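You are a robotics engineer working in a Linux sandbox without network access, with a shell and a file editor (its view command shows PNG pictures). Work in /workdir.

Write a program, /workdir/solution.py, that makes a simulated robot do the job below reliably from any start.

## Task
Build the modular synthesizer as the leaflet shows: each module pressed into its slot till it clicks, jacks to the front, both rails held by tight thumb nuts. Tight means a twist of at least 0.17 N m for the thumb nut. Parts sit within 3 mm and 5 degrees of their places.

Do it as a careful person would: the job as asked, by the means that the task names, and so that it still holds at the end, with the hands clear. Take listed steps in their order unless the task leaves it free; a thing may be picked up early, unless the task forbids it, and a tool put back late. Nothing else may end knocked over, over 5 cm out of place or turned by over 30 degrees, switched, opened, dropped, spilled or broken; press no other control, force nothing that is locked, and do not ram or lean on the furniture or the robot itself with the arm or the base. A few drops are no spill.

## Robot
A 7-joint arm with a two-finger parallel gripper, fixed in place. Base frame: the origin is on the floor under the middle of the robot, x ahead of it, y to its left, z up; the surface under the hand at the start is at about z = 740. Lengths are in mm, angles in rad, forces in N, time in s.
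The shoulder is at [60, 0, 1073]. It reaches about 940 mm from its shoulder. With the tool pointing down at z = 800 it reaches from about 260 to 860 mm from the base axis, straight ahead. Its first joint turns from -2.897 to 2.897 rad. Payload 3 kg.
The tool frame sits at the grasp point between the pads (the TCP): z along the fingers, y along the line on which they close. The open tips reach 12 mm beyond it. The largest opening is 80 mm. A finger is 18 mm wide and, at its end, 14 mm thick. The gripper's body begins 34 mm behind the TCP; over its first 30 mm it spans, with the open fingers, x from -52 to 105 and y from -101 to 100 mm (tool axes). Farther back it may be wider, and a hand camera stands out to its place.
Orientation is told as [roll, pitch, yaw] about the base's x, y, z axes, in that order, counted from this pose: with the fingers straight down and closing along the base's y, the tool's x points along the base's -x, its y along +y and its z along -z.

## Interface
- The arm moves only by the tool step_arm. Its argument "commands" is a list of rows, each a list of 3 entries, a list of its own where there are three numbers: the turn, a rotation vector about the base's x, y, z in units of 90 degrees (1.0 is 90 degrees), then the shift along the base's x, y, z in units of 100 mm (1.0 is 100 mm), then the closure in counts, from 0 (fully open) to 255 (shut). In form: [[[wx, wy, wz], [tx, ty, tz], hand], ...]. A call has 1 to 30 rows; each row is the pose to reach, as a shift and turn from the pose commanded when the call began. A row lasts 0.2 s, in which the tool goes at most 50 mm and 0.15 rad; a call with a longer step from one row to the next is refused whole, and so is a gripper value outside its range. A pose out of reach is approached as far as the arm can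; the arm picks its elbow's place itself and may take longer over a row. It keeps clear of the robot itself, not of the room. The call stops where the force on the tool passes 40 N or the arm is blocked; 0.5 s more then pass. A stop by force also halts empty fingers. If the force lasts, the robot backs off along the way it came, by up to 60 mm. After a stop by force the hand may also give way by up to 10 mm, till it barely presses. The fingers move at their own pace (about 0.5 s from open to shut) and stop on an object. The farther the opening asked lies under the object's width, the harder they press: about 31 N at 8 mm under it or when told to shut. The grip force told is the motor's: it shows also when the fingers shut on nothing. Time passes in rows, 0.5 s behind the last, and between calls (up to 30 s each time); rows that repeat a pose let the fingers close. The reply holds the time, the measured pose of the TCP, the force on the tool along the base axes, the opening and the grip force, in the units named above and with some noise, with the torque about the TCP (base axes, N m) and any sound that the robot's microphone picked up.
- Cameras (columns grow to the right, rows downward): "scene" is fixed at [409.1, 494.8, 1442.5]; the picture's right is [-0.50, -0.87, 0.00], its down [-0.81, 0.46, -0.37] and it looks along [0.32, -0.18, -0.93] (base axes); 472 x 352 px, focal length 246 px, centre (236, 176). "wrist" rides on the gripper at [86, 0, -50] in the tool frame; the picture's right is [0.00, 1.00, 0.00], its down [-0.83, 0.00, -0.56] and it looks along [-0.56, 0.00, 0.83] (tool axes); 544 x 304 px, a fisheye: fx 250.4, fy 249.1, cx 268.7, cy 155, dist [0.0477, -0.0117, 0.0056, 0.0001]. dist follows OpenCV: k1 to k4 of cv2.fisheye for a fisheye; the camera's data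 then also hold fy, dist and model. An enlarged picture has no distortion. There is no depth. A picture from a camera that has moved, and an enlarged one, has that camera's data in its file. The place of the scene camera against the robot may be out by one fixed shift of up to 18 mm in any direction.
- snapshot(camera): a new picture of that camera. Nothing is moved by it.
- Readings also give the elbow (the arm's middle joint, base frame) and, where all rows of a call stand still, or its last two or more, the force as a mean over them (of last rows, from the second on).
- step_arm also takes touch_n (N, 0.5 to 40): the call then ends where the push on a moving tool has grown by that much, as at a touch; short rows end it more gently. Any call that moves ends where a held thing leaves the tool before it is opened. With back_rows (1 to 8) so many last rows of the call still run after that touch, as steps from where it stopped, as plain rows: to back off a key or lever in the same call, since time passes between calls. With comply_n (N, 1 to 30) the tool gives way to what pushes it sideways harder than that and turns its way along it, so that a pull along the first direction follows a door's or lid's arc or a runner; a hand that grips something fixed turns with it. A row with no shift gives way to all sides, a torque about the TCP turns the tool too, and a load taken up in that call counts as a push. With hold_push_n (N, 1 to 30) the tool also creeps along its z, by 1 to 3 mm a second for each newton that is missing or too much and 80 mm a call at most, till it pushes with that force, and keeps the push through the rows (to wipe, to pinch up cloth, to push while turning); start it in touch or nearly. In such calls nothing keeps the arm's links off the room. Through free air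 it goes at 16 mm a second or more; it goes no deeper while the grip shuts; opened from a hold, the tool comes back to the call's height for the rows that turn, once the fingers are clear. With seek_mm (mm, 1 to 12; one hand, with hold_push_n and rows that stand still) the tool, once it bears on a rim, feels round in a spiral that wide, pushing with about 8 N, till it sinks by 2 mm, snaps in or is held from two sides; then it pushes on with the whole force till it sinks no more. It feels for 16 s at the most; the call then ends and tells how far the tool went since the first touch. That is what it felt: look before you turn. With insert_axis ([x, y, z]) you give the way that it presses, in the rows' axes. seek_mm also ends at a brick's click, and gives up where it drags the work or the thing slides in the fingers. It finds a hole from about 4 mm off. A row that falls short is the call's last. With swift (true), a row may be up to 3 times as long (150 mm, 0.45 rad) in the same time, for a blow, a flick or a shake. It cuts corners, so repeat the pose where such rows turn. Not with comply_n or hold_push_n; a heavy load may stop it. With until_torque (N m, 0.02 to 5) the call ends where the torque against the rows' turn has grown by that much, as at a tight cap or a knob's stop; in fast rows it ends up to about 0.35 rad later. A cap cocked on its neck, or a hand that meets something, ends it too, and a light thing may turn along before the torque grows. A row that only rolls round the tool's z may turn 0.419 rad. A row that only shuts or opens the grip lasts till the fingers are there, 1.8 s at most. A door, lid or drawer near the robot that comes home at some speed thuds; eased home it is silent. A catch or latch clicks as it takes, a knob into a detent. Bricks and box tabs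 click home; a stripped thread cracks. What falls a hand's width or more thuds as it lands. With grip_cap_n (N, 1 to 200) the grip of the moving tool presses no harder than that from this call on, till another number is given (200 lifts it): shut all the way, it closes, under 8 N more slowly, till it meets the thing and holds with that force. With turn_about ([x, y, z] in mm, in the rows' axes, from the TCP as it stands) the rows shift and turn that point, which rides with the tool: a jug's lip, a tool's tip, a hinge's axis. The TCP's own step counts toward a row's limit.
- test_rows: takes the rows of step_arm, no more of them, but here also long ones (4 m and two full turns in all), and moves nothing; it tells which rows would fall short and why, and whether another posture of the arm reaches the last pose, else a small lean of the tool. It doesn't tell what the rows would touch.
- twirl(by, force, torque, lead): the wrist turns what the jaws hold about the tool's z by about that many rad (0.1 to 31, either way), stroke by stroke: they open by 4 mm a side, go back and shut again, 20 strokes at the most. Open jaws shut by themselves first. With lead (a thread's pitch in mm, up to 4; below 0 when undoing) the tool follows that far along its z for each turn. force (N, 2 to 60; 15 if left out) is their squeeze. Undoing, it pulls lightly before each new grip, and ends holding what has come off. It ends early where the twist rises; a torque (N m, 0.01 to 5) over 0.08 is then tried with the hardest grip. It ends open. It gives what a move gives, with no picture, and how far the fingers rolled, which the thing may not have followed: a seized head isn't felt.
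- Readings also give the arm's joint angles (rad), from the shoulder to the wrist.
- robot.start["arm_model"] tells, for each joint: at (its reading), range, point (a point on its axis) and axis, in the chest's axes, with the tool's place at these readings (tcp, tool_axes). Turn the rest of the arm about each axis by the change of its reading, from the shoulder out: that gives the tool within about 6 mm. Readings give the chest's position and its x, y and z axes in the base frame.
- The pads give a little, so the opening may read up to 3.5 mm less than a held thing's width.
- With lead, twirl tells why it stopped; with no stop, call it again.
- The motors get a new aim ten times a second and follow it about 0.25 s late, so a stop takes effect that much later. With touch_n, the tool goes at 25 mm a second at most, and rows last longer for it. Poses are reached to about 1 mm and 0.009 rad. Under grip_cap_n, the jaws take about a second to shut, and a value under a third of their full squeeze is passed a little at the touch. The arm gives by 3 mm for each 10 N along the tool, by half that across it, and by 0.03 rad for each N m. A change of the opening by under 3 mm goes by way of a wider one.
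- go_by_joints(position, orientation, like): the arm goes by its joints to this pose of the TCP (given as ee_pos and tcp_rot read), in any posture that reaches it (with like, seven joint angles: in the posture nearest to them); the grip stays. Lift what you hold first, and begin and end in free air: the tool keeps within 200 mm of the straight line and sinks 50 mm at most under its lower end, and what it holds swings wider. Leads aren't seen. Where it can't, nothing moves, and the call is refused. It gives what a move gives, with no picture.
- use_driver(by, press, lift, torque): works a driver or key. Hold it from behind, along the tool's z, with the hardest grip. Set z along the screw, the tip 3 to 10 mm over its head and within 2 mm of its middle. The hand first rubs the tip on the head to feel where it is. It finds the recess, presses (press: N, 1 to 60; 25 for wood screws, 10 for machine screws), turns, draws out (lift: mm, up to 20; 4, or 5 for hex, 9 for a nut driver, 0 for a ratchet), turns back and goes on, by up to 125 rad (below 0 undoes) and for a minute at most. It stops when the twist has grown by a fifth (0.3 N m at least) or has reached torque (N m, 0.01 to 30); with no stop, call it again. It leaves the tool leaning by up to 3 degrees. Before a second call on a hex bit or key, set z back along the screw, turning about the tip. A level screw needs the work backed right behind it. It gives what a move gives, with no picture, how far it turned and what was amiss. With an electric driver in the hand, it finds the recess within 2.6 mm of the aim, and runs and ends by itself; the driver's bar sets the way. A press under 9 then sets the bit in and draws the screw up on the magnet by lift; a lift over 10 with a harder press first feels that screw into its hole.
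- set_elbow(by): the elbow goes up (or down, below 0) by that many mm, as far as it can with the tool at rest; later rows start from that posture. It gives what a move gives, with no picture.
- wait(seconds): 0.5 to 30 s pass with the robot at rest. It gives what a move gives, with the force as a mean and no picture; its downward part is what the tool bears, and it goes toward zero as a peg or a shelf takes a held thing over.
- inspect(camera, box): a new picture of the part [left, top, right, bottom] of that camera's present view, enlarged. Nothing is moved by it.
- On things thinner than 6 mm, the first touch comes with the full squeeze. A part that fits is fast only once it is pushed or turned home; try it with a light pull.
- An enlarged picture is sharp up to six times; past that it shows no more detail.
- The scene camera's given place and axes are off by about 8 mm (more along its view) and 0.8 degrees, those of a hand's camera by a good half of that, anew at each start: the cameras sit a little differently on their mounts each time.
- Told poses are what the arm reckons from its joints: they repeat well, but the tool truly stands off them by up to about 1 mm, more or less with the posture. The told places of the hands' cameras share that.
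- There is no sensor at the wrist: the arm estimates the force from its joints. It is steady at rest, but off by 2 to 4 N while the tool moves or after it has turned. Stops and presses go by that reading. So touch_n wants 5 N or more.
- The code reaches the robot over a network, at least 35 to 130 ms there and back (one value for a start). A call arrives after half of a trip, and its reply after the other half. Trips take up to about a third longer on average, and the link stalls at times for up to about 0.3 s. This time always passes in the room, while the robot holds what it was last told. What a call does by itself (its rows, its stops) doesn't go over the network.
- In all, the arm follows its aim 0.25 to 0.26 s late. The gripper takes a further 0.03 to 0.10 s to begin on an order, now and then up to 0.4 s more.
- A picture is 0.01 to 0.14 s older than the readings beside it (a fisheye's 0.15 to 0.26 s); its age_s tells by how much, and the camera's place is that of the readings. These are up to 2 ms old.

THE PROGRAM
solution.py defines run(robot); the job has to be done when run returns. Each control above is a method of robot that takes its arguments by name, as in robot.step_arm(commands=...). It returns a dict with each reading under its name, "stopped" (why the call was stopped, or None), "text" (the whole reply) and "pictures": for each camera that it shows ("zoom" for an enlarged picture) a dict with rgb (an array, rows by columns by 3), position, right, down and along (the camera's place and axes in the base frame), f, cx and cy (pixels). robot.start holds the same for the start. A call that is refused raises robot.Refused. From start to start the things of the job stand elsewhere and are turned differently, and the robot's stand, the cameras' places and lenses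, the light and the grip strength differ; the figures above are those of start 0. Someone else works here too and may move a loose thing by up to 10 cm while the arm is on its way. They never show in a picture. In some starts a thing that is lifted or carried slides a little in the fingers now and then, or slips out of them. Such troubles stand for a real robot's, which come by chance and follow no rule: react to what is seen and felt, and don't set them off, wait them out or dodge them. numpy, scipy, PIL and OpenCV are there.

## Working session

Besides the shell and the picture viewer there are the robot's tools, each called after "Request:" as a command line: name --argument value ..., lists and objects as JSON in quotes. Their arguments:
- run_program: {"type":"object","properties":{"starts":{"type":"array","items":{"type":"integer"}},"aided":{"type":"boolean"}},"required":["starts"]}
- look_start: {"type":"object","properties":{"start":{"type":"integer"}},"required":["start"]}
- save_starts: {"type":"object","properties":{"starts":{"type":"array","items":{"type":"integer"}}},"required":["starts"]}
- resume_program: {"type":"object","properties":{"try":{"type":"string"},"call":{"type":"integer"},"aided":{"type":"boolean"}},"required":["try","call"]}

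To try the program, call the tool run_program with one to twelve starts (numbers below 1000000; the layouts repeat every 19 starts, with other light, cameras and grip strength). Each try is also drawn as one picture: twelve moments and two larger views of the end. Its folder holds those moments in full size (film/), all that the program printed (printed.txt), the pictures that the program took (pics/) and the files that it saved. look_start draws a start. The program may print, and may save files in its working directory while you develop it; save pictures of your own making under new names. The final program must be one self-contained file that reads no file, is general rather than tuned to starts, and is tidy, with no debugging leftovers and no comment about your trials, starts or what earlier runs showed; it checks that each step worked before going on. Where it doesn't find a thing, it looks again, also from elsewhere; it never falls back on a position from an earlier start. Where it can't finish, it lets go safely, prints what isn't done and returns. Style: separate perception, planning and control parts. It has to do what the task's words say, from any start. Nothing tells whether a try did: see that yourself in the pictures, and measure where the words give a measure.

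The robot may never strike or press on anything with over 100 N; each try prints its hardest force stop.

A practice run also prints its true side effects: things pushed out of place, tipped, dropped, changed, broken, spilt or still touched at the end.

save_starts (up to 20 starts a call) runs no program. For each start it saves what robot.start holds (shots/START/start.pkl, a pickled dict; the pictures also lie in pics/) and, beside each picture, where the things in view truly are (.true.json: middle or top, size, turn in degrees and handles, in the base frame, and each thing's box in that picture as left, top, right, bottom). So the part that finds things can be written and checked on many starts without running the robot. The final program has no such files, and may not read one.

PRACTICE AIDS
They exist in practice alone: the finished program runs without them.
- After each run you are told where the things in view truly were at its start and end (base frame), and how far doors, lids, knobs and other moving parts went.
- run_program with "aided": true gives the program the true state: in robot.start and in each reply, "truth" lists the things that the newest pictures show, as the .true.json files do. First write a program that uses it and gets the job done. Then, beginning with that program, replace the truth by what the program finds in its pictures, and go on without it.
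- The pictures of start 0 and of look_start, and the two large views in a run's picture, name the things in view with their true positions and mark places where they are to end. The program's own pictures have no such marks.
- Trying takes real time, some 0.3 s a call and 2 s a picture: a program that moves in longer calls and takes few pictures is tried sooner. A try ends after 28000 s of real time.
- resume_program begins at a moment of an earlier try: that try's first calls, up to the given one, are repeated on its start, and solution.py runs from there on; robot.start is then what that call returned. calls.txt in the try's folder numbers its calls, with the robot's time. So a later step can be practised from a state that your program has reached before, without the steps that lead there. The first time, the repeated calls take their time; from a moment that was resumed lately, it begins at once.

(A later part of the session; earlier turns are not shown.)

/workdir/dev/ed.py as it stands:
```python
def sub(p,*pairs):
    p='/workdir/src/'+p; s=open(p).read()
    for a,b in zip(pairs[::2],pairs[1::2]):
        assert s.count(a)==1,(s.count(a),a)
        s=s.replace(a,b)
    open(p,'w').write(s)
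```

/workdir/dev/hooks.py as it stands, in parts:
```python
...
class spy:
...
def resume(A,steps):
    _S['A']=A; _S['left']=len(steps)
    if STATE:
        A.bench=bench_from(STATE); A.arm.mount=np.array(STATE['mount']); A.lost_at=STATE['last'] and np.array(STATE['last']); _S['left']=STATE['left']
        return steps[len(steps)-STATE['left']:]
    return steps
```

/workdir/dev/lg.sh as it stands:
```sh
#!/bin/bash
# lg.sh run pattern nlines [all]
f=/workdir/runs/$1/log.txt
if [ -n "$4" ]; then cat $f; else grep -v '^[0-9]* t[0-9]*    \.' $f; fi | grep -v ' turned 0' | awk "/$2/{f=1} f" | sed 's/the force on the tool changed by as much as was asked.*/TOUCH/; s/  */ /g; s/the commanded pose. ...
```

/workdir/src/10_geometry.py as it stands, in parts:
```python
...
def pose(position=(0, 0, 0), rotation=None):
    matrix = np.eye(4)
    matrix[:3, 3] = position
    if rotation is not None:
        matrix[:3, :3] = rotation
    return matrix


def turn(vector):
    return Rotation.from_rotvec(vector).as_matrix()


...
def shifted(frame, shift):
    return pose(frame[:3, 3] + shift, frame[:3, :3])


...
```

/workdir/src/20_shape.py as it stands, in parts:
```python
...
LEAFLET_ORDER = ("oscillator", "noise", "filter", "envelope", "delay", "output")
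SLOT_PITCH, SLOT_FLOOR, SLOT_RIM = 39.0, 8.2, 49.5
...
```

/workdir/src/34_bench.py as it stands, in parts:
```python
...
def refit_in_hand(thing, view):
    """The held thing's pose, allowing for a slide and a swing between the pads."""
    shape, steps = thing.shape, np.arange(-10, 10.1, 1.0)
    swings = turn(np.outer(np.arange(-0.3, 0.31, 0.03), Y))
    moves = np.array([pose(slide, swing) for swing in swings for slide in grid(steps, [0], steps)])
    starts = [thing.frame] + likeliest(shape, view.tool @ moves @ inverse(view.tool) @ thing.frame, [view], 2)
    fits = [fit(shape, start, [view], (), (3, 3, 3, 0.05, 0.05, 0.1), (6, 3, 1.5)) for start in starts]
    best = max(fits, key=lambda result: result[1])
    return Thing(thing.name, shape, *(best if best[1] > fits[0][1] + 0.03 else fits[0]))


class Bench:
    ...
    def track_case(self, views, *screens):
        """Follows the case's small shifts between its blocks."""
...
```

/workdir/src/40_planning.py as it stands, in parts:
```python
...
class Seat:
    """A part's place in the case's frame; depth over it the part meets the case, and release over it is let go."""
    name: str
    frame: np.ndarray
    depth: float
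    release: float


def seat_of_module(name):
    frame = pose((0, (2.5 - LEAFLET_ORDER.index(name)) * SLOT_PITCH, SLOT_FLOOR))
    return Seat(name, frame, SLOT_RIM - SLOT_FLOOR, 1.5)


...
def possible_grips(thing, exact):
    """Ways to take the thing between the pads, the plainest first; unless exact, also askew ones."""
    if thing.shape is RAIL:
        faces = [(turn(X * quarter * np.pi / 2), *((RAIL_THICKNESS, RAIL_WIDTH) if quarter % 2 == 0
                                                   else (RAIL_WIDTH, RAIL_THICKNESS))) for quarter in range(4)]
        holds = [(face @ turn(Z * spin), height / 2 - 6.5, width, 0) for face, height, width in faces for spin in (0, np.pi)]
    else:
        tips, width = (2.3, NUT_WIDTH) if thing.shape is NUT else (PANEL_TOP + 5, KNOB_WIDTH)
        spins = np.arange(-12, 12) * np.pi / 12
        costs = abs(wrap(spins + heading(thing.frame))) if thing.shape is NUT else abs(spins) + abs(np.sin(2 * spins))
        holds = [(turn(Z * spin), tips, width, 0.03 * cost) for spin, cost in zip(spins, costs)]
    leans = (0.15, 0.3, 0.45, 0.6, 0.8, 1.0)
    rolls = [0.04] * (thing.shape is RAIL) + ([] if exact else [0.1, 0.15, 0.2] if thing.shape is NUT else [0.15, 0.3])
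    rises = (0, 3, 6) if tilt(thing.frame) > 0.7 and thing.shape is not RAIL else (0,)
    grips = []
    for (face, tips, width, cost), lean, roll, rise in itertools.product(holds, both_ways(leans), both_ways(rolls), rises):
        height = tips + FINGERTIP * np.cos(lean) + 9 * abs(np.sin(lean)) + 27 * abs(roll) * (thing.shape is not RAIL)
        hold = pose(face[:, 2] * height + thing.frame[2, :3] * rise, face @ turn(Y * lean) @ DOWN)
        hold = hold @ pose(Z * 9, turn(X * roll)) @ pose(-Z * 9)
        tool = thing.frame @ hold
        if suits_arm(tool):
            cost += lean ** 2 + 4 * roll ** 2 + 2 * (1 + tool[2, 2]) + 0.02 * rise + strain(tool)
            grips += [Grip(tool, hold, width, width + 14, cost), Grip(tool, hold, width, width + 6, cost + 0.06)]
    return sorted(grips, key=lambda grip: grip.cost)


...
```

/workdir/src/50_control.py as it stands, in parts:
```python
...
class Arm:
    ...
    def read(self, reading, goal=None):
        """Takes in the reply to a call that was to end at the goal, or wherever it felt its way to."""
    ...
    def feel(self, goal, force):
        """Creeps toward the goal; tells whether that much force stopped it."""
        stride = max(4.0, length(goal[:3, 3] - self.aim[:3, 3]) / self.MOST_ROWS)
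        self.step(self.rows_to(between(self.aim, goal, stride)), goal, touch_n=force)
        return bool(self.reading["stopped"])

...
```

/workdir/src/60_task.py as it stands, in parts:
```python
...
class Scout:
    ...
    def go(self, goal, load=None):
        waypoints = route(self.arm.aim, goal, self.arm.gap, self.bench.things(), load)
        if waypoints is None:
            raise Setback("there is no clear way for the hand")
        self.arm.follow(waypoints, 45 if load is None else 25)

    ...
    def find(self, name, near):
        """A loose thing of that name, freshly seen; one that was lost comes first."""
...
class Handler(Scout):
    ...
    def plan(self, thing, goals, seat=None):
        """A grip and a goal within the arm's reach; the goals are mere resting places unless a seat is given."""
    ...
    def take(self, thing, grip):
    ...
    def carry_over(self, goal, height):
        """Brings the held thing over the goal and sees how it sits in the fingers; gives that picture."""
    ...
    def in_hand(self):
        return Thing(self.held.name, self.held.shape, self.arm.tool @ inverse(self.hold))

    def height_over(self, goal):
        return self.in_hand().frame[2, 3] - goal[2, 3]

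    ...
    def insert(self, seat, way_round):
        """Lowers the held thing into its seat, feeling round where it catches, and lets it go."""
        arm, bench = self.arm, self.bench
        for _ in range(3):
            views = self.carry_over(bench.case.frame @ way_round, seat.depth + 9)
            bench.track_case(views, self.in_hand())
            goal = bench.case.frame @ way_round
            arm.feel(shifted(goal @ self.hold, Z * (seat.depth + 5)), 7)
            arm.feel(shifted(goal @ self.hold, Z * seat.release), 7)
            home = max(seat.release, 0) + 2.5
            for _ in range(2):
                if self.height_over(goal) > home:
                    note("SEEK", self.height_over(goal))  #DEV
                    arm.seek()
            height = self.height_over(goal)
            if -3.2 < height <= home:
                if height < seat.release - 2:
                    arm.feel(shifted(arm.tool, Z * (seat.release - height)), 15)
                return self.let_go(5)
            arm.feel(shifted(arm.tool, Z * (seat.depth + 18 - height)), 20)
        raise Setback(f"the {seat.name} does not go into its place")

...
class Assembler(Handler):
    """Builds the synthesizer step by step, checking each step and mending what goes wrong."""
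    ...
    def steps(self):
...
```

Request:
run_program --starts '[97,98,105,106,107,108,109,110]' --aided true

```text
start 97: the program ran to its end; ended at 980 s after 485 calls; force stops 0; side effects: none; picture: runs/025_start97/film.png
truly, at the start (base frame, mm): clamp rail middle [606.0, 160.0, 766.0], turned -90.0 degrees; clamp rail middle [558.0, 160.0, 766.0], turned -90.0 degrees; oscillator module middle [680.0, -105.0, 786.0], turned -90.0 degrees; noise module middle [680.0, 490.0, 786.0], turned -90.0 degrees; filter module middle [680.0, 425.0, 786.0], turned -90.0 degrees; envelope module middle [686.0, 342.0, 786.0], turned -98.0 degrees; delay module middle [680.0, -170.0, 786.0], turned -90.0 degrees; output module middle [680.0, -40.0, 786.0], turned -90.0 degrees; thumb nut middle [795.0, 360.0, 760.0], turned -90.0 degrees; thumb nut middle [795.0, -40.0, 760.0], turned -90.0 degrees; thumb nut middle [795.0, -110.0, 760.0], turned -90.0 degrees
truly, at the end (base frame, mm): clamp rail middle [798.0, 159.0, 811.0], turned -90.0 degrees; clamp rail middle [666.0, 159.0, 811.0], turned -90.0 degrees; oscillator module middle [732.0, 257.0, 794.0], turned -90.0 degrees; noise module middle [732.0, 218.0, 794.0], turned -90.0 degrees; filter module middle [732.0, 179.0, 794.0], turned -90.0 degrees; envelope module middle [732.0, 140.0, 794.0], turned -90.0 degrees; delay module middle [732.0, 101.0, 794.0], turned -90.0 degrees; output module middle [732.0, 62.0, 794.0], turned -90.0 degrees; thumb nut middle [666.0, 288.0, 821.0], turned 46.0 degrees; thumb nut middle [798.0, 287.0, 821.0], turned -116.0 degrees; thumb nut middle [797.0, 31.0, 821.0], turned -119.0 degrees; thumb nut middle [665.0, 32.0, 821.0],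 turned -118.0 degrees; module case middle [732.0, 159.0, 790.0], turned -90.0 degrees; grey kit board middle [680.0, 160.0, 753.0], turned -90.0 degrees; synthesizer leaflet middle [958.0, 170.0, 873.0], turned -93.0 degrees
noise module: the noise has been moved
noise module: the noise does not go into its place
The synthesizer is built.

start 98: the program ran to its end; ended at 818 s after 412 calls; force stops 0; side effects: none; picture: runs/025_start98/film.png
truly, at the start (base frame, mm): clamp rail middle [506.0, 260.0, 766.0], turned -90.0 degrees; clamp rail middle [458.0, 260.0, 766.0], turned -90.0 degrees; oscillator module middle [580.0, -5.0, 786.0], turned -90.0 degrees; noise module middle [580.0, 590.0, 786.0], turned -90.0 degrees; filter module middle [580.0, 525.0, 786.0], turned -90.0 degrees; envelope module middle [580.0, 460.0, 786.0], turned -90.0 degrees; delay module middle [580.0, -70.0, 786.0], turned -90.0 degrees; output module middle [580.0, 60.0, 786.0], turned -90.0 degrees; thumb nut middle [690.0, 538.0, 760.0], turned 158.0 degrees; thumb nut middle [695.0, 460.0, 760.0], turned -90.0 degrees; thumb nut middle [695.0, 60.0, 760.0], turned -90.0 degrees; thumb nut middle [685.0, 7.0, 760.0], turned 126.0 degrees; folded yellow t-shirt middle [763.0, -260.0, 777.0], turned -89.0 degrees; folded yellow t-shirt middle [772.0, -267.0, 756.0], turned -91.0 degrees; pile board middle [770.0, -265.0, 743.0], turned -90.0 degrees
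truly, at the end (base frame, mm): clamp rail middle [696.0, 258.0, 811.0], turned -90.0 degrees; clamp rail middle [565.0, 260.0, 811.0], turned -90.0 degrees; oscillator module middle [631.0, 357.0, 794.0], turned -90.0 degrees; noise module middle [631.0, 318.0, 794.0], turned -90.0 degrees; filter module middle [631.0, 279.0, 794.0], turned -90.0 degrees; envelope module middle [631.0, 240.0, 794.0], turned -90.0 degrees; delay module middle [631.0, 201.0, 794.0], turned -91.0 degrees; output module middle [631.0, 162.0, 794.0], turned -90.0 degrees; thumb nut middle [565.0, 387.0, 821.0], turned 132.0 degrees; thumb nut middle [697.0, 387.0, 821.0], turned -119.0 degrees; thumb nut middle [697.0, 131.0, 821.0], turned -118.0 degrees; thumb nut middle [565.0, 131.0, 821.0], turned 99.0 degrees; module case middle [631.0, 259.0, 790.0], turned -90.0 degrees; grey kit board middle [580.0, 260.0, 753.0], turned -90.0 degrees; synthesizer leaflet middle [857.0, 357.0, 873.0], turned -91.0 degrees
filter module: the part has slipped out of the fingers
front right nut: the nut has been moved
The synthesizer is built.

start 105: the program ran to its end; ended at 859 s after 413 calls; force stops 0; side effects: none; picture: runs/025_start105/film.png
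truly, at the start (base frame, mm): clamp rail middle [556.0, 160.0, 766.0], turned -90.0 degrees; clamp rail middle [508.0, 160.0, 766.0], turned -90.0 degrees; oscillator module middle [630.0, -105.0, 786.0], turned -90.0 degrees; noise module middle [630.0, 490.0, 786.0], turned -90.0 degrees; filter module middle [630.0, 425.0, 786.0], turned -90.0 degrees; envelope module middle [630.0, 360.0, 786.0], turned -90.0 degrees; delay module middle [630.0, -170.0, 786.0], turned -90.0 degrees; output module middle [630.0, -40.0, 786.0], turned -90.0 degrees; thumb nut middle [745.0, 430.0, 760.0], turned -90.0 degrees; thumb nut middle [745.0, 360.0, 760.0], turned -90.0 degrees; thumb nut middle [745.0, -40.0, 760.0], turned -90.0 degrees; thumb nut middle [762.0, -96.0, 760.0], turned 60.0 degrees
truly, at the end (base frame, mm): clamp rail middle [747.0, 159.0, 811.0], turned -90.0 degrees; clamp rail middle [616.0, 160.0, 811.0], turned -90.0 degrees; oscillator module middle [682.0, 257.0, 794.0], turned -90.0 degrees; noise module middle [682.0, 218.0, 794.0], turned -90.0 degrees; filter module middle [681.0, 179.0, 794.0], turned -90.0 degrees; envelope module middle [681.0, 140.0, 794.0], turned -90.0 degrees; delay module middle [681.0, 101.0, 794.0], turned -90.0 degrees; output module middle [681.0, 62.0, 794.0], turned -90.0 degrees; thumb nut middle [616.0, 288.0, 821.0], turned -106.0 degrees; thumb nut middle [748.0, 287.0, 821.0], turned -113.0 degrees; thumb nut middle [747.0, 31.0, 821.0], turned -114.0 degrees; thumb nut middle [615.0, 32.0, 821.0], turned 29.0 degrees; module case middle [681.0, 159.0, 790.0], turned -90.0 degrees; grey kit board middle [630.0, 160.0, 753.0], turned -90.0 degrees; synthesizer leaflet middle [896.0, 120.0, 873.0],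 turned -89.0 degrees
output module: the output has been moved
back rail: the part has slipped out of the fingers
The synthesizer is built.

start 106: the program ran to its end; ended at 805 s after 389 calls; force stops 0; side effects: none; picture: runs/025_start106/film.png
truly, at the start (base frame, mm): clamp rail middle [556.0, 210.0, 766.0], turned -90.0 degrees; clamp rail middle [508.0, 210.0, 766.0], turned -90.0 degrees; oscillator module middle [630.0, -55.0, 786.0], turned -90.0 degrees; noise module middle [630.0, 540.0, 786.0], turned -90.0 degrees; filter module middle [630.0, 475.0, 786.0], turned -90.0 degrees; envelope module middle [630.0, 410.0, 786.0], turned -90.0 degrees; delay module middle [630.0, -120.0, 786.0], turned -90.0 degrees; output module middle [630.0, 10.0, 786.0], turned -90.0 degrees; thumb nut middle [735.0, 463.0, 760.0], turned -120.0 degrees; thumb nut middle [745.0, 410.0, 760.0], turned -90.0 degrees; thumb nut middle [739.0, 28.0, 760.0], turned 129.0 degrees; thumb nut middle [745.0, -60.0, 760.0], turned -90.0 degrees
truly, at the end (base frame, mm): clamp rail middle [749.0, 211.0, 811.0], turned -90.0 degrees; clamp rail middle [617.0, 211.0, 811.0], turned -90.0 degrees; oscillator module middle [683.0, 308.0, 794.0], turned -90.0 degrees; noise module middle [683.0, 269.0, 794.0], turned -90.0 degrees; filter module middle [683.0, 230.0, 794.0], turned -90.0 degrees; envelope module middle [683.0, 191.0, 794.0], turned -90.0 degrees; delay module middle [683.0, 152.0, 794.0], turned -90.0 degrees; output module middle [683.0, 113.0, 794.0], turned -90.0 degrees; thumb nut middle [749.0, 339.0, 821.0], turned -146.0 degrees; thumb nut middle [617.0, 339.0, 821.0], turned -118.0 degrees; thumb nut middle [749.0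, 83.0, 821.0], turned 102.0 degrees; thumb nut middle [617.0, 83.0, 821.0], turned -117.0 degrees; module case middle [683.0, 211.0, 790.0], turned -90.0 degrees; grey kit board middle [630.0, 210.0, 753.0], turned -90.0 degrees; synthesizer leaflet middle [918.0, 216.0, 873.0], turned -89.0 degrees
The synthesizer is built.

start 107: the program ran to its end; ended at 819 s after 381 calls; force stops 0; side effects: none; picture: runs/025_start107/film.png
truly, at the start (base frame, mm): clamp rail middle [506.0, 210.0, 766.0], turned -90.0 degrees; clamp rail middle [458.0, 210.0, 766.0], turned -90.0 degrees; oscillator module middle [580.0, -55.0, 786.0], turned -90.0 degrees; noise module middle [580.0, 540.0, 786.0], turned -90.0 degrees; filter module middle [580.0, 475.0, 786.0], turned -90.0 degrees; envelope module middle [580.0, 410.0, 786.0], turned -90.0 degrees; delay module middle [580.0, -120.0, 786.0], turned -90.0 degrees; output module middle [572.0, 18.0, 786.0], turned -103.0 degrees; thumb nut middle [695.0, 480.0, 760.0], turned -90.0 degrees; thumb nut middle [703.0, 426.0, 760.0], turned 177.0 degrees; thumb nut middle [711.0, 2.0, 760.0], turned -102.0 degrees; thumb nut middle [695.0, -60.0, 760.0], turned -90.0 degrees; module case middle [632.0, 210.0, 790.0], turned -90.0 degrees; grey kit board middle [580.0, 210.0, 753.0], turned -90.0 degrees
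truly, at the end (base frame, mm): clamp rail middle [697.0, 209.0, 811.0], turned -90.0 degrees; clamp rail middle [565.0, 210.0, 811.0], turned -90.0 degrees; oscillator module middle [632.0, 307.0, 794.0], turned -90.0 degrees; noise module middle [631.0, 268.0, 794.0], turned -90.0 degrees; filter module middle [631.0, 229.0, 794.0], turned -90.0 degrees; envelope module middle [631.0, 190.0, 794.0], turned -90.0 degrees; delay module middle [631.0, 151.0, 794.0], turned -90.0 degrees; output module middle [631.0, 112.0, 794.0], turned -90.0 degrees; thumb nut middle [566.0, 338.0, 821.0], turned -113.0 degrees; thumb nut middle [698.0, 337.0, 821.0], turned 154.0 degrees; thumb nut middle [697.0, 81.0, 821.0], turned -128.0 degrees; thumb nut middle [565.0, 82.0, 821.0], turned -114.0 degrees; module case middle [631.0, 209.0, 790.0], turned -90.0 degrees; grey kit board middle [580.0, 210.0, 753.0], turned -90.0 degrees; synthesizer leaflet middle [868.0, 296.0, 873.0], turned -92.0 degrees
The synthesizer is built.

start 108: the program ran to its end; ended at 789 s after 385 calls; force stops 0; side effects: none; picture: runs/025_start108/film.png
truly, at the start (base frame, mm): clamp rail middle [506.0, 160.0, 766.0], turned -90.0 degrees; clamp rail middle [458.0, 160.0, 766.0], turned -90.0 degrees; oscillator module middle [580.0, -105.0, 786.0], turned -90.0 degrees; noise module middle [580.0, 490.0, 786.0], turned -90.0 degrees; filter module middle [580.0, 425.0, 786.0], turned -90.0 degrees; envelope module middle [580.0, 360.0, 786.0], turned -90.0 degrees; delay module middle [580.0, -170.0, 786.0], turned -90.0 degrees; output module middle [580.0, -40.0, 786.0], turned -90.0 degrees; thumb nut middle [704.0, 438.0, 760.0], turned 37.0 degrees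; thumb nut middle [706.0, 356.0, 760.0], turned 4.0 degrees; thumb nut middle [695.0, -40.0, 760.0], turned -90.0 degrees; thumb nut middle [695.0, -110.0, 760.0], turned -90.0 degrees
truly, at the end (base frame, mm): clamp rail middle [696.0, 159.0, 811.0], turned -90.0 degrees; clamp rail middle [564.0, 159.0, 811.0], turned -90.0 degrees; oscillator module middle [631.0, 257.0, 794.0], turned -90.0 degrees; noise module middle [630.0, 218.0, 794.0], turned -90.0 degrees; filter module middle [630.0, 179.0, 794.0], turned -90.0 degrees; envelope module middle [630.0, 140.0, 794.0], turned -90.0 degrees; delay module middle [630.0, 101.0, 794.0], turned -90.0 degrees; output module middle [630.0, 62.0, 794.0], turned -90.0 degrees; thumb nut middle [565.0, 287.0, 821.0], turned 13.0 degrees; thumb nut middle [697.0, 287.0, 821.0], turned -26.0 degrees; thumb nut middle [696.0, 31.0, 821.0], turned -119.0 degrees; thumb nut middle [564.0, 31.0, 821.0], turned -135.0 degrees; module case middle [630.0, 159.0, 790.0], turned -90.0 degrees; grey kit board middle [579.0, 160.0, 753.0], turned -90.0 degrees; synthesizer leaflet middle [865.0, 154.0, 873.0], turned -94.0 degrees
envelope module: the envelope has been moved
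The synthesizer is built.

start 109: the program ran to its end; ended at 782 s after 382 calls; force stops 0; side effects: none; picture: runs/025_start109/film.png
truly, at the start (base frame, mm): clamp rail middle [506.0, 260.0, 766.0], turned -90.0 degrees; clamp rail middle [458.0, 260.0, 766.0], turned -90.0 degrees; oscillator module middle [580.0, -5.0, 786.0], turned -90.0 degrees; noise module middle [580.0, 590.0, 786.0], turned -90.0 degrees; filter module middle [580.0, 525.0, 786.0], turned -90.0 degrees; envelope module middle [580.0, 460.0, 786.0], turned -90.0 degrees; delay module middle [580.0, -70.0, 786.0], turned -90.0 degrees; output module middle [580.0, 60.0, 786.0], turned -90.0 degrees; thumb nut middle [707.0, 524.0, 760.0], turned 155.0 degrees; thumb nut middle [695.0, 460.0, 760.0], turned -90.0 degrees; thumb nut middle [695.0, 60.0, 760.0], turned -90.0 degrees; thumb nut middle [695.0, -10.0, 760.0], turned -90.0 degrees
truly, at the end (base frame, mm): clamp rail middle [697.0, 259.0, 811.0], turned -90.0 degrees; clamp rail middle [566.0, 260.0, 811.0], turned -90.0 degrees; oscillator module middle [631.0, 357.0, 794.0], turned -90.0 degrees; noise module middle [631.0, 318.0, 794.0], turned -90.0 degrees; filter module middle [631.0, 279.0, 794.0], turned -90.0 degrees; envelope module middle [631.0, 240.0, 794.0], turned -90.0 degrees; delay module middle [631.0, 201.0, 794.0], turned -90.0 degrees; output module middle [631.0, 162.0, 794.0], turned -90.0 degrees; thumb nut middle [565.0, 388.0, 821.0], turned 124.0 degrees; thumb nut middle [697.0, 388.0, 821.0], turned -123.0 degrees; thumb nut middle [697.0, 132.0, 821.0], turned -121.0 degrees; thumb nut middle [565.0, 132.0, 821.0], turned -123.0 degrees; module case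 middle [631.0, 260.0, 790.0], turned -90.0 degrees; grey kit board middle [580.0, 260.0, 753.0], turned -90.0 degrees; synthesizer leaflet middle [866.0, 320.0, 873.0], turned -87.0 degrees
The synthesizer is built.

start 110: the program ran to its end; ended at 917 s after 443 calls; force stops 0; side effects: none; picture: runs/025_start110/film.png
truly, at the start (base frame, mm): clamp rail middle [556.0, 110.0, 766.0], turned -90.0 degrees; clamp rail middle [508.0, 110.0, 766.0], turned -90.0 degrees; oscillator module middle [630.0, -155.0, 786.0], turned -90.0 degrees; noise module middle [630.0, 440.0, 786.0], turned -90.0 degrees; filter module middle [630.0, 375.0, 786.0], turned -90.0 degrees; envelope module middle [630.0, 310.0, 786.0], turned -90.0 degrees; delay module middle [630.0, -220.0, 786.0], turned -90.0 degrees; output module middle [630.0, -90.0, 786.0], turned -90.0 degrees; thumb nut middle [760.0, 364.0, 760.0], turned -29.0 degrees; thumb nut middle [765.0, 297.0, 760.0], turned -55.0 degrees; thumb nut middle [745.0, -90.0, 760.0], turned -90.0 degrees; thumb nut middle [745.0, -160.0, 760.0], turned -90.0 degrees; grey kit board middle [630.0, 110.0, 753.0], turned -90.0 degrees; module case middle [682.0, 110.0, 790.0], turned -90.0 degrees
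truly, at the end (base frame, mm): clamp rail middle [747.0, 110.0, 811.0], turned -90.0 degrees; clamp rail middle [615.0, 111.0, 811.0], turned -90.0 degrees; oscillator module middle [681.0, 208.0, 794.0], turned -90.0 degrees; noise module middle [681.0, 169.0, 794.0], turned -90.0 degrees; filter module middle [681.0, 130.0, 794.0], turned -90.0 degrees; envelope module middle [681.0, 91.0, 794.0], turned -90.0 degrees; delay module middle [681.0, 52.0, 794.0], turned -90.0 degrees; output module middle [681.0, 13.0, 794.0], turned -90.0 degrees; thumb nut middle [615.0, 238.0, 821.0], turned -54.0 degrees; thumb nut middle [747.0, 238.0, 821.0], turned -80.0 degrees; thumb nut middle [747.0, -18.0, 821.0], turned -117.0 degrees; thumb nut middle [615.0, -18.0, 821.0], turned -116.0 degrees; module case middle [681.0, 110.0, 790.0], turned -90.0 degrees; grey kit board middle [630.0, 110.0, 753.0], turned -90.0 degrees; synthesizer leaflet middle [920.0, 131.0, 873.0], turned -92.0 degrees
envelope module: the part has slipped out of the fingers
The synthesizer is built.
```

```bash
cd /workdir; dev/lg.sh 025_start97 'noise module' 42; dev/lg.sh 025_start110 'envelope module' 24; grep -c 'heard:.*pop' runs/025_*/log.txt;  grep -c 'SEEK' runs/025_*/log.txt
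```

```text
46 t66 ===== noise module
49 t68 found output [748.03 181.65 784.1 ] 0.04 0.43 False
52 t71 found envelope [750. 220.8 787.57] 0.03 0.44 False
55 t76 found noise [680.12 490.45 784.7 ] 0.0 0.63 True
58 t79 confirm noise [681.24 489.95 785.07] [ 1.12 -0.49 0.37 0. -0. 0.14] 0.66 | err [ 1.24 -0.05 -0.93] yaw -90.0 tilt 0
59 t79 take noise [681.24 489.95 815.68 -0. -0. -0.15] 34.0 0.04
62 t83 still [ 1.15 -0.49 -1.73 1.02 0.96 0.6 ] 0.11
62 t83 SETBACK the noise has been moved
63 t85 ===== noise module
67 t87 found noise [765.51 509.53 784.94] 0.0 0.7 True
70 t91 confirm noise [764.93 509.24 784.71] [-0.58 -0.28 -0.23 0. -0. 0.13] 0.72 | err [-0.07 0.24 -1.29] yaw -93.0 tilt 0
71 t91 take noise [764.93 509.24 817.09 -0.06 -0.03 -0.6 ] 34.0 0.83
74 t95 still [ 0.6 -0.01 -0.8 0.33 0.08 -0.04] 0.69
79 t105 held noise [ 1.58 -0.4 0.21 -0.51 -0.12 -0.09] 0.41 | err [ 1.09 -0.57 -0.98] yaw -90.0 tilt 1
79 t105 case [732.24 159.23 752.91] [ 0.14 -0.92 -0.18 -0. 0. 0.09] 0.56 | err [ 0.24 -0.77 -0.69] yaw -90.0 tilt 0
81 t108 SEEK 39.4
82 t111 SEEK 32.49
86 t120 held noise [-1.12 0.83 12.04 0.26 1.73 -0.73] 0.22 | err [8.86 0.4 9.54] yaw -90.0 tilt 20
86 t120 case [732.16 160. 753.36] [ 0.06 -0.14 0.26 -0. 0. 0.03] 0.53 | err [ 0.16 -0. -0.24] yaw -90.0 tilt 0
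88 t123 SEEK 25.76
89 t130 SEEK 23.86
93 t145 held noise [ 11.02 0.47 -9.51 -0.03 -10.79 -0.57] 0.16 | err [ 15.35 0.64 -14.35] yaw -91.0 tilt 22
93 t145 case [732.02 160.13 753.41] [-0.08 -0.01 0.31 -0. 0. 0.02] 0.54 | err [ 0.02 0.13 -0.19] yaw -90.0 tilt 0
95 t148 SEEK 23.7
96 t155 SEEK 23.61
98 t175 SETBACK the noise does not go into its place
100 t180 RESYNC [-1.62 -2.63 -2.7 -0.37 0.17 -0.09]
102 t181 held noise [-1.47 0.96 2.62 -0.51 -1.8 1.48] 0.13 | err [ 6.3 0.77 -1.18] yaw -90.0 tilt 21
106 t187 ===== noise module
116 t197 located [731.71 160.36 753.19] [-0.4 0.22 0.1 -0. 0. -0.25] 0.63
119 t201 confirm noise [ 683.04 -103.13 784.38] [ 0.33 1.87 -0.73 -0. 0. -178.84] 0.32 | err [20.04 0.87 -1.62] yaw -89.0 tilt 0
122 t203 found noise [ 662.84 -103.99 785.06] 0.0 0.71 True
122 t203 found noise [746.28 66.64 785.23] 0.0 0.38 False
125 t207 confirm noise [ 662.62 -103.6 784.85] [-0.22 0.39 -0.21 0. 0. -0.13] 0.67 | err [-0.38 0.4 -1.15] yaw -89.0 tilt 0
126 t207 take noise [ 662.62 -103.6 814.25 0.02 0. 0. ] 34.0 0.0
129 t210 still [-0.33 -0.02 0.43 0.21 0.26 0.09] 0.69
134 t220 held noise [ 0.59 -0.32 0.36 -0.13 0.18 0.36] 0.63 | err [ 0.58 -0.73 -1. ] yaw -90.0 tilt 0
134 t220 case [731.69 159.76 753.41] [-0.02 -0.6 0.21 -0. 0. -0.01] 0.69 | err [-0.31 -0.24 -0.19] yaw -90.0 tilt 0
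136 t222 SEEK 39.29
143 t239 pressed noise 1.59
148 t242 sits noise [-0.39 0.34 0.8 0. -0. 0.64] 0.57 | err [-0.56 -0.41 0.1 ] yaw -90.0 tilt 0
148 t242 case [731.71 159.93 753.48] [ 0.01 -0.43 0.28 0. 0. 0.09] 0.68 | err [-0.29 -0.07 -0.12] yaw -90.0 tilt 0
96 t137 ===== envelope module
99 t139 confirm envelope [631.24 309.97 785.62] [-0.77 0.79 0.56 -0. 0. -0.01] 0.73 | err [ 1.24 -0.03 -0.38] yaw -90.0 tilt 0
100 t139 take envelope [631.24 309.97 815.02 -0. 0. -0. ] 34.0 0.0
103 t142 still [-0. 0.16 -0.22 0.09 -0.13 0.13] 0.75
107 t150 SETBACK the part has slipped out of the fingers
109 t152 RESYNC [-1.44 1.96 -0.59 -0. 0. 0.06]
110 t153 ===== envelope module
125 t168 found envelope [632.26 356.93 773.52] 1.52 0.61 True
125 t168 found noise [579.03 99.96 751.84] 1.61 0.44 False
137 t198 confirm envelope [632.17 357.77 773.77] [-0.18 0.84 0.12 0.22 0.4 -0.14] 0.63 | err [ 1.17 -0.23 1.77] yaw -88.0 tilt 86
138 t198 take envelope [631.29 389.93 775.42 1.6 -0.72 -0.01] 34.0 1.24
141 t208 still [-1.02 1.1 -1.96 0.07 -0.39 -0.06] 0.65
146 t217 held envelope [-0.82 0.79 0.36 -0.08 0.09 -1.38] 0.7 | err [ 0.17 -0.14 0.08] yaw -91.0 tilt 0
154 t229 confirm envelope [634.48 425.41 785.31] [ 0.56 0.5 -0.48 -0. -0. 0.74] 0.72 | err [ 1.48 -0.59 -0.69] yaw -89.0 tilt 0
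155 t229 take envelope [634.48 425.41 814.71 0.01 0. 0. ] 34.0 0.0
158 t232 still [ 0.39 0.38 -0.02 0.32 -0.08 -0.05] 0.72
163 t242 held envelope [-0.54 0.27 0.08 -0.09 -0.08 -0.01] 0.61 | err [ 1.3 -0.02 -0.51] yaw -90.0 tilt 0
163 t242 case [682.91 110. 753.52] [ 0.29 0.34 -0.69 0. 0. 0.02] 0.73 | err [ 0.91 0. -0.08] yaw -90.0 tilt 0
171 t256 pressed envelope 1.88
176 t260 sits envelope [ 0.48 -0.4 1.14 -0. -0. 0.11] 0.67 | err [ 1.36 -0.89 0.55] yaw -90.0 tilt 0
176 t260 case [683.38 109.65 754.45] [ 0.76 -0. 0.25 0. -0. 0.02] 0.74 | err [ 1.38 -0.35 0.85] yaw -90.0 tilt 0
176 t260 ===== delay module
179 t263 confirm delay [ 630.69 -220.32 785.33] [ 0.06 0.45 -0.44 -0. 0. -0.28] 0.7 | err [ 0.69 -0.32 -0.67] yaw -90.0 tilt 0
180 t263 take delay [ 630.69 -220.32 814.73 -0. 0. 0. ] 34.0 0.0
runs/025_start105/log.txt:0
runs/025_start106/log.txt:0
runs/025_start107/log.txt:0
runs/025_start108/log.txt:0
runs/025_start109/log.txt:0
runs/025_start110/log.txt:0
runs/025_start97/log.txt:0
runs/025_start98/log.txt:0
runs/025_start105/log.txt:1
runs/025_start106/log.txt:1
runs/025_start107/log.txt:4
runs/025_start108/log.txt:2
runs/025_start109/log.txt:2
runs/025_start110/log.txt:7
runs/025_start97/log.txt:8
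runs/025_start98/log.txt:3
```

```bash
cd /workdir && W=130 dev/lg.sh 025_start108 'tightening the back right' 25 all; grep ' case ' runs/025_start108/log.txt | tail -9 | sed 's/  */ /g' | cut -c1-150
```

```text
321 t568 ===== tightening the back right nut
322 t573 . [697.6, 33.1, 861.8] [-0.003, -0.002, 1.855] F [3.5, -2.8, 0.8] Tz -0.51 g 28.5 0.0
323 t574 . [697.6, 33.0, 854.8] [-0.003, -0.002, 1.853] F [4.7, -2.1, 1.6] Tz -0.47 g 28.5 0.0
324 t574 nut [-0.79 -0.61 7.01] 0.71 | err [-0.94 0.24 1.41] yaw -90.0 tilt 0
325 t576 . [697.5, 33.0, 854.8] [-0.002, -0.002, 1.853] F [4.41, -2.34, 1.69] Tz -0.45 g 33.5 0.1
326 t577 . [697.9, 33.0, 835.0] [-0.002, -0.004, 1.853] F [-1.3, 0.2, -0.3] Tz 0.06 g 33.5 0.1
327 t583 . [697.7, 32.9, 834.7] [-0.002, -0.002, 1.853] F [0.3, 0.6, 0.1] Tz -0.05 g 33.5 0.1
328 t588 . [697.8, 32.8, 834.0] [0.002, 0.002, 1.859] F [-0.2, 0.1, -0.7] Tz -0.16 g 33.5 0.1
329 t593 . [697.3, 33.0, 833.5] [0.0, 0.004, 1.861] F [0.1, -0.3, -0.9] Tz -0.01 g 33.5 0.1
330 t598 . [697.6, 33.4, 833.4] [-0.002, -0.002, 1.857] F [-0.2, -0.4, -0.6] Tz -0.08 g 33.5 0.0
331 t604 . [697.6, 33.0, 832.7] [-0.004, 0.0, 1.861] F [0.2, 0.7, -0.9] Tz -0.03 g 33.5 0.1
332 t609 . [697.0, 33.1, 832.6] [-0.002, 0.002, 1.857] F [-0.1, 2.1, -0.2] Tz -0.16 g 32.8 0.0
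333 t614 . [697.2, 33.6, 831.9] [-0.004, -0.002, 1.859] F [0.2, 1.4, -0.8] Tz -0.1 g 33.1 0.1
334 t619 . [697.4, 32.7, 831.1] [0.0, -0.002, 1.858] F [-1.6, 0.1, 0.5] Tz -0.04 g 33.1 0.0
335 t624 . [697.2, 32.8, 830.6] [0.0, 0.002, 1.855] F [-1.4, 0.3, -1.3] Tz 0.08 g 33.1 0.1
336 t630 . [698.1, 32.6, 830.9] [-0.002, 0.0, 1.854] F [0.4, 0.2, 0.4] Tz 0.02 g 33.1 0.2
337 t635 . [697.4, 33.4, 831.4] [-0.002, 0.005, 1.86] F [0.1, 0.2, -0.4] Tz -0.06 g 33.1 0.1
338 t640 . [697.7, 33.2, 831.1] [-0.004, -0.002, 1.859] F [-0.2, 0.3, -0.4] Tz -0.08 g 32.8 0.1
339 t646 . [697.2, 32.9, 830.8] [0.002, 0.002, 1.857] F [-1.2, -0.4, -1.0] Tz 0.01 g 32.8 0.0
340 t651 . [697.6, 32.8, 830.9] [0.0, 0.003, 1.857] F [0.0, 0.9, -1.3] Tz -0.01 g 33.1 0.1
341 t662 . [697.3, 33.0, 830.9] [-0.002, 0.003, 1.831] F [-0.06, -0.26, -0.89] Tz 0.03 g 37.4 0.0 fingers rolled: 0.017 strokes: 2
342 t664 . [697.6, 33.2, 854.4] [-0.002, 0.003, 1.84] F [-1.0, 0.2, -0.9] Tz 0.0 g 37.4 0.1
343 t664 nut [-1.12 -1.87 2.3 ] 0.69 | err [-0.27 -0.02 2.7 ] yaw -119.0 tilt 0
343 t664 ===== front right nut
344 t665 . [697.3, 33.3, 864.0] [-0.002, 0.003, 1.84] F [-0.7, 0.7, -1.0] Tz -0.07 g 37.4 0.0
183 t250 case [632.38 160.8 754.46] [ 0.55 -0.4 0.3 -0. 0. 0.03] 0.78 | err [0.38 0.8 0.86] yaw -90.0 tilt 0
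186 t252 case [632.52 161.22 754.14] [ 0.7 0.02 -0.02 0. 0. 0.02] 0.73 | err [0.52 1.22 0.54] yaw -90.0 tilt 0
203 t278 case [631.99 161.08 754.26] [ 0.17 -0.12 0.09 0. 0. 0.09] 0.73 | err [-0.01 1.08 0.66] yaw -90.0 tilt 0
206 t280 case [632.42 161.25 754.01] [ 0.6 0.05 -0.15 0. 0. 0.02] 0.71 | err [0.42 1.25 0.41] yaw -90.0 tilt 0
223 t305 case [631.71 161.16 754.16] [-0.12 -0.04 0. 0. -0. 0.08] 0.7 | err [-0.29 1.16 0.56] yaw -90.0 tilt 0
235 t319 case [632.09 160.97 754.47] [ 0.26 -0.22 0.3 0. 0. 0. ] 0.7 | err [0.09 0.97 0.87] yaw -90.0 tilt 0
275 t438 case [632.36 161.15 754.1 ] [ 0.54 -0.05 -0.07 0. -0. -0.02] 0.67 | err [0.36 1.15 0.5 ] yaw -90.0 tilt 0
316 t562 case [631.53 160.11 754.16] [-0.29 -1.09 -0.01 0. 0. 0.23] 0.71 | err [0.53 0.11 0.56] yaw -90.0 tilt 0
357 t682 case [631.53 160.36 754.19] [-0.29 -0.84 0.03 0. -0. -0.03] 0.71 | err [0.53 0.36 0.59] yaw -90.0 tilt 0
```

```bash
cd /workdir && grep -h -A1 'SEEK [34][0-9]\.' runs/02[245]_*/log.txt | sed 's/  */ /g; s/stopped in row 3//' | cut -c1-210; grep -h ' pressed ' runs/02[245]_*/log.txt | awk '{print $5}' | sort -n | sed -n '1p;$p'; grep -h ' sits ' runs/02[245]_*/log.txt | sed 's/.*sits \([a-z]*\) .*\] \([0-9.]*\) |.*/\1 \2/' | sort -k2 -n | head -8 | tr '\n' ';';  grep -h ' still ' runs/02[245]_*/log.txt | awk '{print $NF}' | sort -n | head -24 | tr '\n' ' '
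```

```text
150 t196 SEEK 39.77
151 t200 . [638.3, 201.4, 846.5] [0.003, 0.066, 0.005] F [2.57, 0.2, 3.69] Tz -0.09 g 19.4 25.4 the tool went since the first touch: [3.6, -0.1, -12.0] : it sank and bears again, or is held from two sides; the 
--
35 t48 SEEK 38.64
36 t53 . [683.0, 7.5, 821.4] [0.003, 0.007, 0.0] F [0.11, 1.13, 0.6] Tz 0.04 g 19.6 30.3 the tool went since the first touch: [-0.2, 0.0, -0.9] heard: snap : it sank and bears again, or is held from two sides; 
--
122 t172 SEEK 40.04
123 t178 . [681.8, -70.6, 826.2] [0.007, -0.618, 1.576] F [0.3, -0.07, 0.05] Tz -0.04 g 19.2 30.4 the tool went since the first touch: [-0.5, 0.3, -39.8] heard: snap : it sank and bears again, or is held from t
--
83 t111 SEEK 40.1
84 t116 . [631.8, 230.5, 821.6] [0.004, -0.007, 0.007] F [-2.62, 0.39, 1.7] Tz 0.21 g 19.4 36.3 the tool went since the first touch: [-0.2, -0.1, -0.7] heard: snap : it sank and bears again, or is held from two
--
143 t186 SEEK 39.81
144 t192 . [681.2, 101.6, 821.5] [0.005, 0.002, -0.001] F [1.51, -1.55, 1.47] Tz 0.06 g 19.6 21.6 the tool went since the first touch: [0.1, -0.3, -0.8] heard: snap : it sank and bears again, or is held from tw
--
131 t176 SEEK 39.27
132 t180 . [634.8, 201.0, 854.2] [0.0, 0.038, 0.0] F [3.9, -0.18, 5.24] Tz -0.04 g 19.1 44.3 the tool went since the first touch: [2.5, 0.3, -5.5] : it sank and bears again, or is held from two sides; the comma
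132 t180 SEEK 33.97
133 t183 . [639.3, 201.3, 846.0] [-0.005, 0.056, -0.004] F [4.54, 0.91, 5.52] Tz -0.05 g 19.1 43.9 the tool went since the first touch: [3.9, 0.3, -7.3] : it sank and bears again, or is held from two sides; the
--
162 t220 SEEK 40.35
163 t226 . [632.4, 162.3, 821.5] [0.002, 0.0, 0.007] F [-0.24, 0.85, 1.51] Tz 0.2 g 19.1 43.8 the tool went since the first touch: [-0.5, 0.0, -39.4] heard: snap : it sank and bears again, or is held from two s
--
85 t125 SEEK 40.31
86 t130 . [626.6, 229.2, 845.4] [-0.002, -0.016, 0.005] F [-2.16, -0.52, 1.94] Tz -0.11 g 19.5 27.5 the tool went since the first touch: [-6.4, -0.2, -15.7] : it sank and bears again, or is held from two sides;
--
168 t257 SEEK 40.0
169 t265 . [631.6, 111.8, 822.3] [0.002, 0.017, -0.005] F [-0.38, -1.01, 1.26] Tz 0.12 g 19.5 28.4 the tool went since the first touch: [0.1, 0.1, -39.3] heard: snap : it sank and bears again, or is held from t
--
190 t279 SEEK 39.6
191 t284 . [691.5, 50.8, 851.5] [0.005, 0.042, 0.0] F [4.63, -0.71, 3.1] Tz -0.09 g 19.5 32.0 the tool went since the first touch: [8.3, 0.2, -10.0] : it sank and bears again, or is held from two sides; the com
--
197 t303 SEEK 39.43
198 t313 . [683.0, 52.5, 852.0] [-0.03, -0.278, 0.04] F [2.98, -0.98, 4.08] Tz -0.22 g 19.5 31.8 the tool went since the first touch: [5.8, 0.0, -9.2] : it sank and bears again, or is held from two sides; the c
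--
204 t330 SEEK 40.52
205 t335 . [678.9, 51.0, 821.8] [-0.002, -0.613, 0.019] F [3.3, 0.43, 1.5] Tz -0.11 g 19.5 32.2 the tool went since the first touch: [0.3, -0.2, -0.7] heard: snap : it sank and bears again, or is held from two 
--
81 t108 SEEK 39.4
82 t111 . [733.9, 217.9, 857.7] [0.008, -0.59, -0.003] F [1.97, 0.13, 1.34] Tz 0.14 g 19.6 22.0 the tool went since the first touch: [2.2, 0.1, -6.5] : it sank and bears again, or is held from two sides; the co
82 t111 SEEK 32.49
83 t116 . [739.7, 218.0, 848.3] [0.007, -0.569, 0.019] F [1.93, -0.01, 1.67] Tz 0.21 g 19.4 21.9 the tool went since the first touch: [4.7, 0.3, -8.5] : it sank and bears again, or is held from two sides; the c
--
136 t222 SEEK 39.29
137 t230 . [731.9, 218.6, 822.3] [0.005, 0.005, -0.005] F [0.71, -1.45, 3.07] Tz 0.07 g 19.6 22.0 the tool went since the first touch: [0.0, -0.4, -39.1] heard: snap : it sank and bears again, or is held from t
--
153 t206 SEEK 39.39
154 t212 . [632.4, 201.4, 821.8] [0.002, 0.012, 0.002] F [0.77, -0.63, 1.12] Tz -0.05 g 19.1 44.4 the tool went since the first touch: [-1.0, -0.5, -38.4] heard: snap : it sank and bears again, or is held from 
0.65
2.86
nut 0.1;nut 0.1;nut 0.18;noise 0.55;nut 0.56;rail 0.56;noise 0.57;noise 0.57;0.05 0.05 0.09 0.11 0.11 0.11 0.12 0.46 0.46 0.55 0.56 0.58 0.58 0.6 0.62 0.63 0.63 0.64 0.65 0.65 0.65 0.65 0.65 0.66 
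```

```bash
cd /workdir && python3 - <<'E'
exec(open('/workdir/dev/ed.py').read())
sub('40_planning.py','''    """A part's place in the case's frame; depth over it the part meets the case, and release over it is let go."""
    name: str
    frame: np.ndarray
    depth: float
    release: float
''','''    """A part's place in the case's frame.

    The part meets the case at depth over that place, passes through the poses way_in, and is let go at release."""
    name: str
    frame: np.ndarray
    depth: float
    release: float
    way_in: list = field(default_factory=list)
''',
'''    frame = pose((0, (2.5 - LEAFLET_ORDER.index(name)) * SLOT_PITCH, SLOT_FLOOR))
    return Seat(name, frame, SLOT_RIM - SLOT_FLOOR, 1.5)''','''    """The module dips its front end into the slot and draws it to the wall before it is levelled."""
    frame, depth = pose((0, (2.5 - LEAFLET_ORDER.index(name)) * SLOT_PITCH, SLOT_FLOOR)), SLOT_RIM - SLOT_FLOOR
    way_in = [pose((x, 0, depth + z), turn(-Y * dip)) for x, z, dip in ((3, 7, 0.08), (3, 0, 0.08), (-1.5, 0, 0.08), (-1.5, -6, 0))]
    return Seat(name, frame, depth, 1.5, way_in + [pose(Z * (depth - 15))])''',
"leans = (0.15, 0.3, 0.45, 0.6, 0.8, 1.0)","leans = [0.15, 0.3, 0.45] + ([] if exact else [0.6, 0.8, 1.0])")
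sub('60_task.py','''            arm.feel(shifted(goal @ self.hold, Z * (seat.depth + 5)), 7)
            arm.feel(shifted(goal @ self.hold, Z * seat.release), 7)
''','''            stations = [goal @ way for way in seat.way_in] or [shifted(goal, Z * (seat.depth + 5))]
            if not any(arm.feel(station @ self.hold, 9) for station in stations):
                arm.feel(shifted(goal @ self.hold, Z * seat.release), 7)
''')
sub('34_bench.py',"np.arange(-0.3, 0.31, 0.03)","np.arange(-0.48, 0.49, 0.03)")
E
cat > dev/x1.py <<'E'
def run(robot):
    robot=spy(robot); A=Assembler(robot); resume(A,list(A.steps())); arm=A.arm
    seat=seat_of_module('delay'); goal=A.bench.case.frame@seat.frame
    thing=A.find('delay',goal[:3,3]); grip,goal=A.plan(thing,[goal],seat); A.take(thing,grip)
    for off in ((0,0),(-2,0),(2,0),(-3,0),(3,0),(0,1),(0,-1),(1.5,1.5),(-1.5,-1.5),(0,0)):
        v=A.carry_over(A.bench.case.frame@seat.frame,seat.depth+9); A.bench.track_case(v,A.in_hand())
        goal=shifted(A.bench.case.frame@seat.frame,(*off,0))
        st=[arm.feel(goal@w@A.hold,9) for w in seat.way_in[:3]]
        st+=[any(arm.feel(goal@w@A.hold,9) for w in seat.way_in[3:]+[pose(Z*12)])]
        print(off,st,round(A.height_over(goal),1),arm.reading['contact_force'],arm.reading['tcp_rot'])
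        arm.feel(shifted(arm.aim,Z*(seat.depth+12-A.height_over(goal))),30)
E
grep -n 'delay module' -B2 runs/025_start110/log.txt | head -3 | cut -c1-100; python3 dev/build.py state=runs/025_start110/v179.pkl extra=dev/x1.py; sed -n 179p runs/025_start110/calls.txt
```

```text
178-176 t260 sits envelope [ 0.48 -0.4   1.14 -0.   -0.    0.11] 0.67 | err [ 1.36 -0.89  0.55] yaw 
179-176 t260 case [683.38 109.65 754.45] [ 0.76 -0.    0.25  0.   -0.    0.02] 0.74 | err [ 1.38 -0.
180:176 t260 ===== delay module
1717 lines
179 263.2 s inspect
```

Request:
resume_program --try "025_start110" --call 179 --aided true

```text
start 110: the program ran to its end; ended at 393 s after 103 calls; force stops 0; side effects: mc delay is still touched; picture: runs/026_start110/film.png
truly, at the start (base frame, mm): clamp rail middle [556.0, 110.0, 766.0], turned -90.0 degrees; clamp rail middle [508.0, 110.0, 766.0], turned -90.0 degrees; oscillator module middle [630.0, -155.0, 786.0], turned -90.0 degrees; noise module middle [630.0, 440.0, 786.0], turned -90.0 degrees; filter module middle [630.0, 375.0, 786.0], turned -90.0 degrees; envelope module middle [630.0, 310.0, 786.0], turned -90.0 degrees; delay module middle [630.0, -220.0, 786.0], turned -90.0 degrees; output module middle [630.0, -90.0, 786.0], turned -90.0 degrees; thumb nut middle [760.0, 364.0, 760.0], turned -29.0 degrees; thumb nut middle [765.0, 297.0, 760.0], turned -55.0 degrees; thumb nut middle [745.0, -90.0, 760.0], turned -90.0 degrees; thumb nut middle [745.0, -160.0, 760.0], turned -90.0 degrees; grey kit board middle [630.0, 110.0, 753.0], turned -90.0 degrees; module case middle [682.0, 110.0, 790.0], turned -90.0 degrees
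truly, at the end (base frame, mm): clamp rail middle [556.0, 110.0, 766.0], turned -90.0 degrees; clamp rail middle [508.0, 110.0, 766.0], turned -90.0 degrees; oscillator module middle [682.0, 207.0, 794.0], turned -90.0 degrees; noise module middle [682.0, 168.0, 794.0], turned -90.0 degrees; filter module middle [682.0, 129.0, 794.0], turned -90.0 degrees; envelope module middle [681.0, 90.0, 794.0], turned -90.0 degrees; delay module middle [682.0, 51.0, 847.0], turned -90.0 degrees; output module middle [630.0, -90.0, 786.0], turned -90.0 degrees; thumb nut middle [760.0, 364.0, 760.0], turned -29.0 degrees; thumb nut middle [765.0, 297.0, 760.0], turned -55.0 degrees; thumb nut middle [745.0, -90.0, 760.0], turned -90.0 degrees; thumb nut middle [745.0, -160.0, 760.0], turned -90.0 degrees; module case middle [682.0, 110.0, 790.0], turned -90.0 degrees; grey kit board middle [630.0, 110.0, 753.0], turned -90.0 degrees; synthesizer leaflet middle [920.0, 131.0, 873.0], turned -92.0 degrees
(0, 0) [False, False, False, False] 11.7 [-1.1, -0.4, -1.8] [-0.005, -0.002, 0.0]
(-2, 0) [False, False, False, False] 13.1 [0.3, 0.1, -0.3] [-0.004, 0.008, 0.007]
(2, 0) [False, False, False, False] 12.7 [0.2, 0.6, -0.9] [-0.002, 0.059, 0.007]
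(-3, 0) [False, False, False, False] 12.7 [3.5, 1.6, -0.5] [0.0, 0.033, 0.007]
(3, 0) [False, False, False, False] 13.0 [-5.5, -1.2, 0.9] [0.0, 0.084, 0.009]
(0, 1) [False, False, False, False] 12.5 [-2.3, -1.2, -2.1] [0.002, 0.019, 0.009]
(0, -1) [False, False, False, False] 11.6 [1.0, 1.0, 0.1] [0.005, 0.026, 0.011]
(1.5, 1.5) [False, False, False, False] 12.3 [-3.1, -3.3, 3.1] [0.0, 0.033, 0.009]
(-1.5, -1.5) [False, False, False, False] 12.8 [1.8, 1.0, 2.5] [0.007, 0.005, 0.012]
(0, 0) [False, False, False, False] 12.4 [0.5, 1.1, -1.5] [-0.005, 0.044, 0.011]
```

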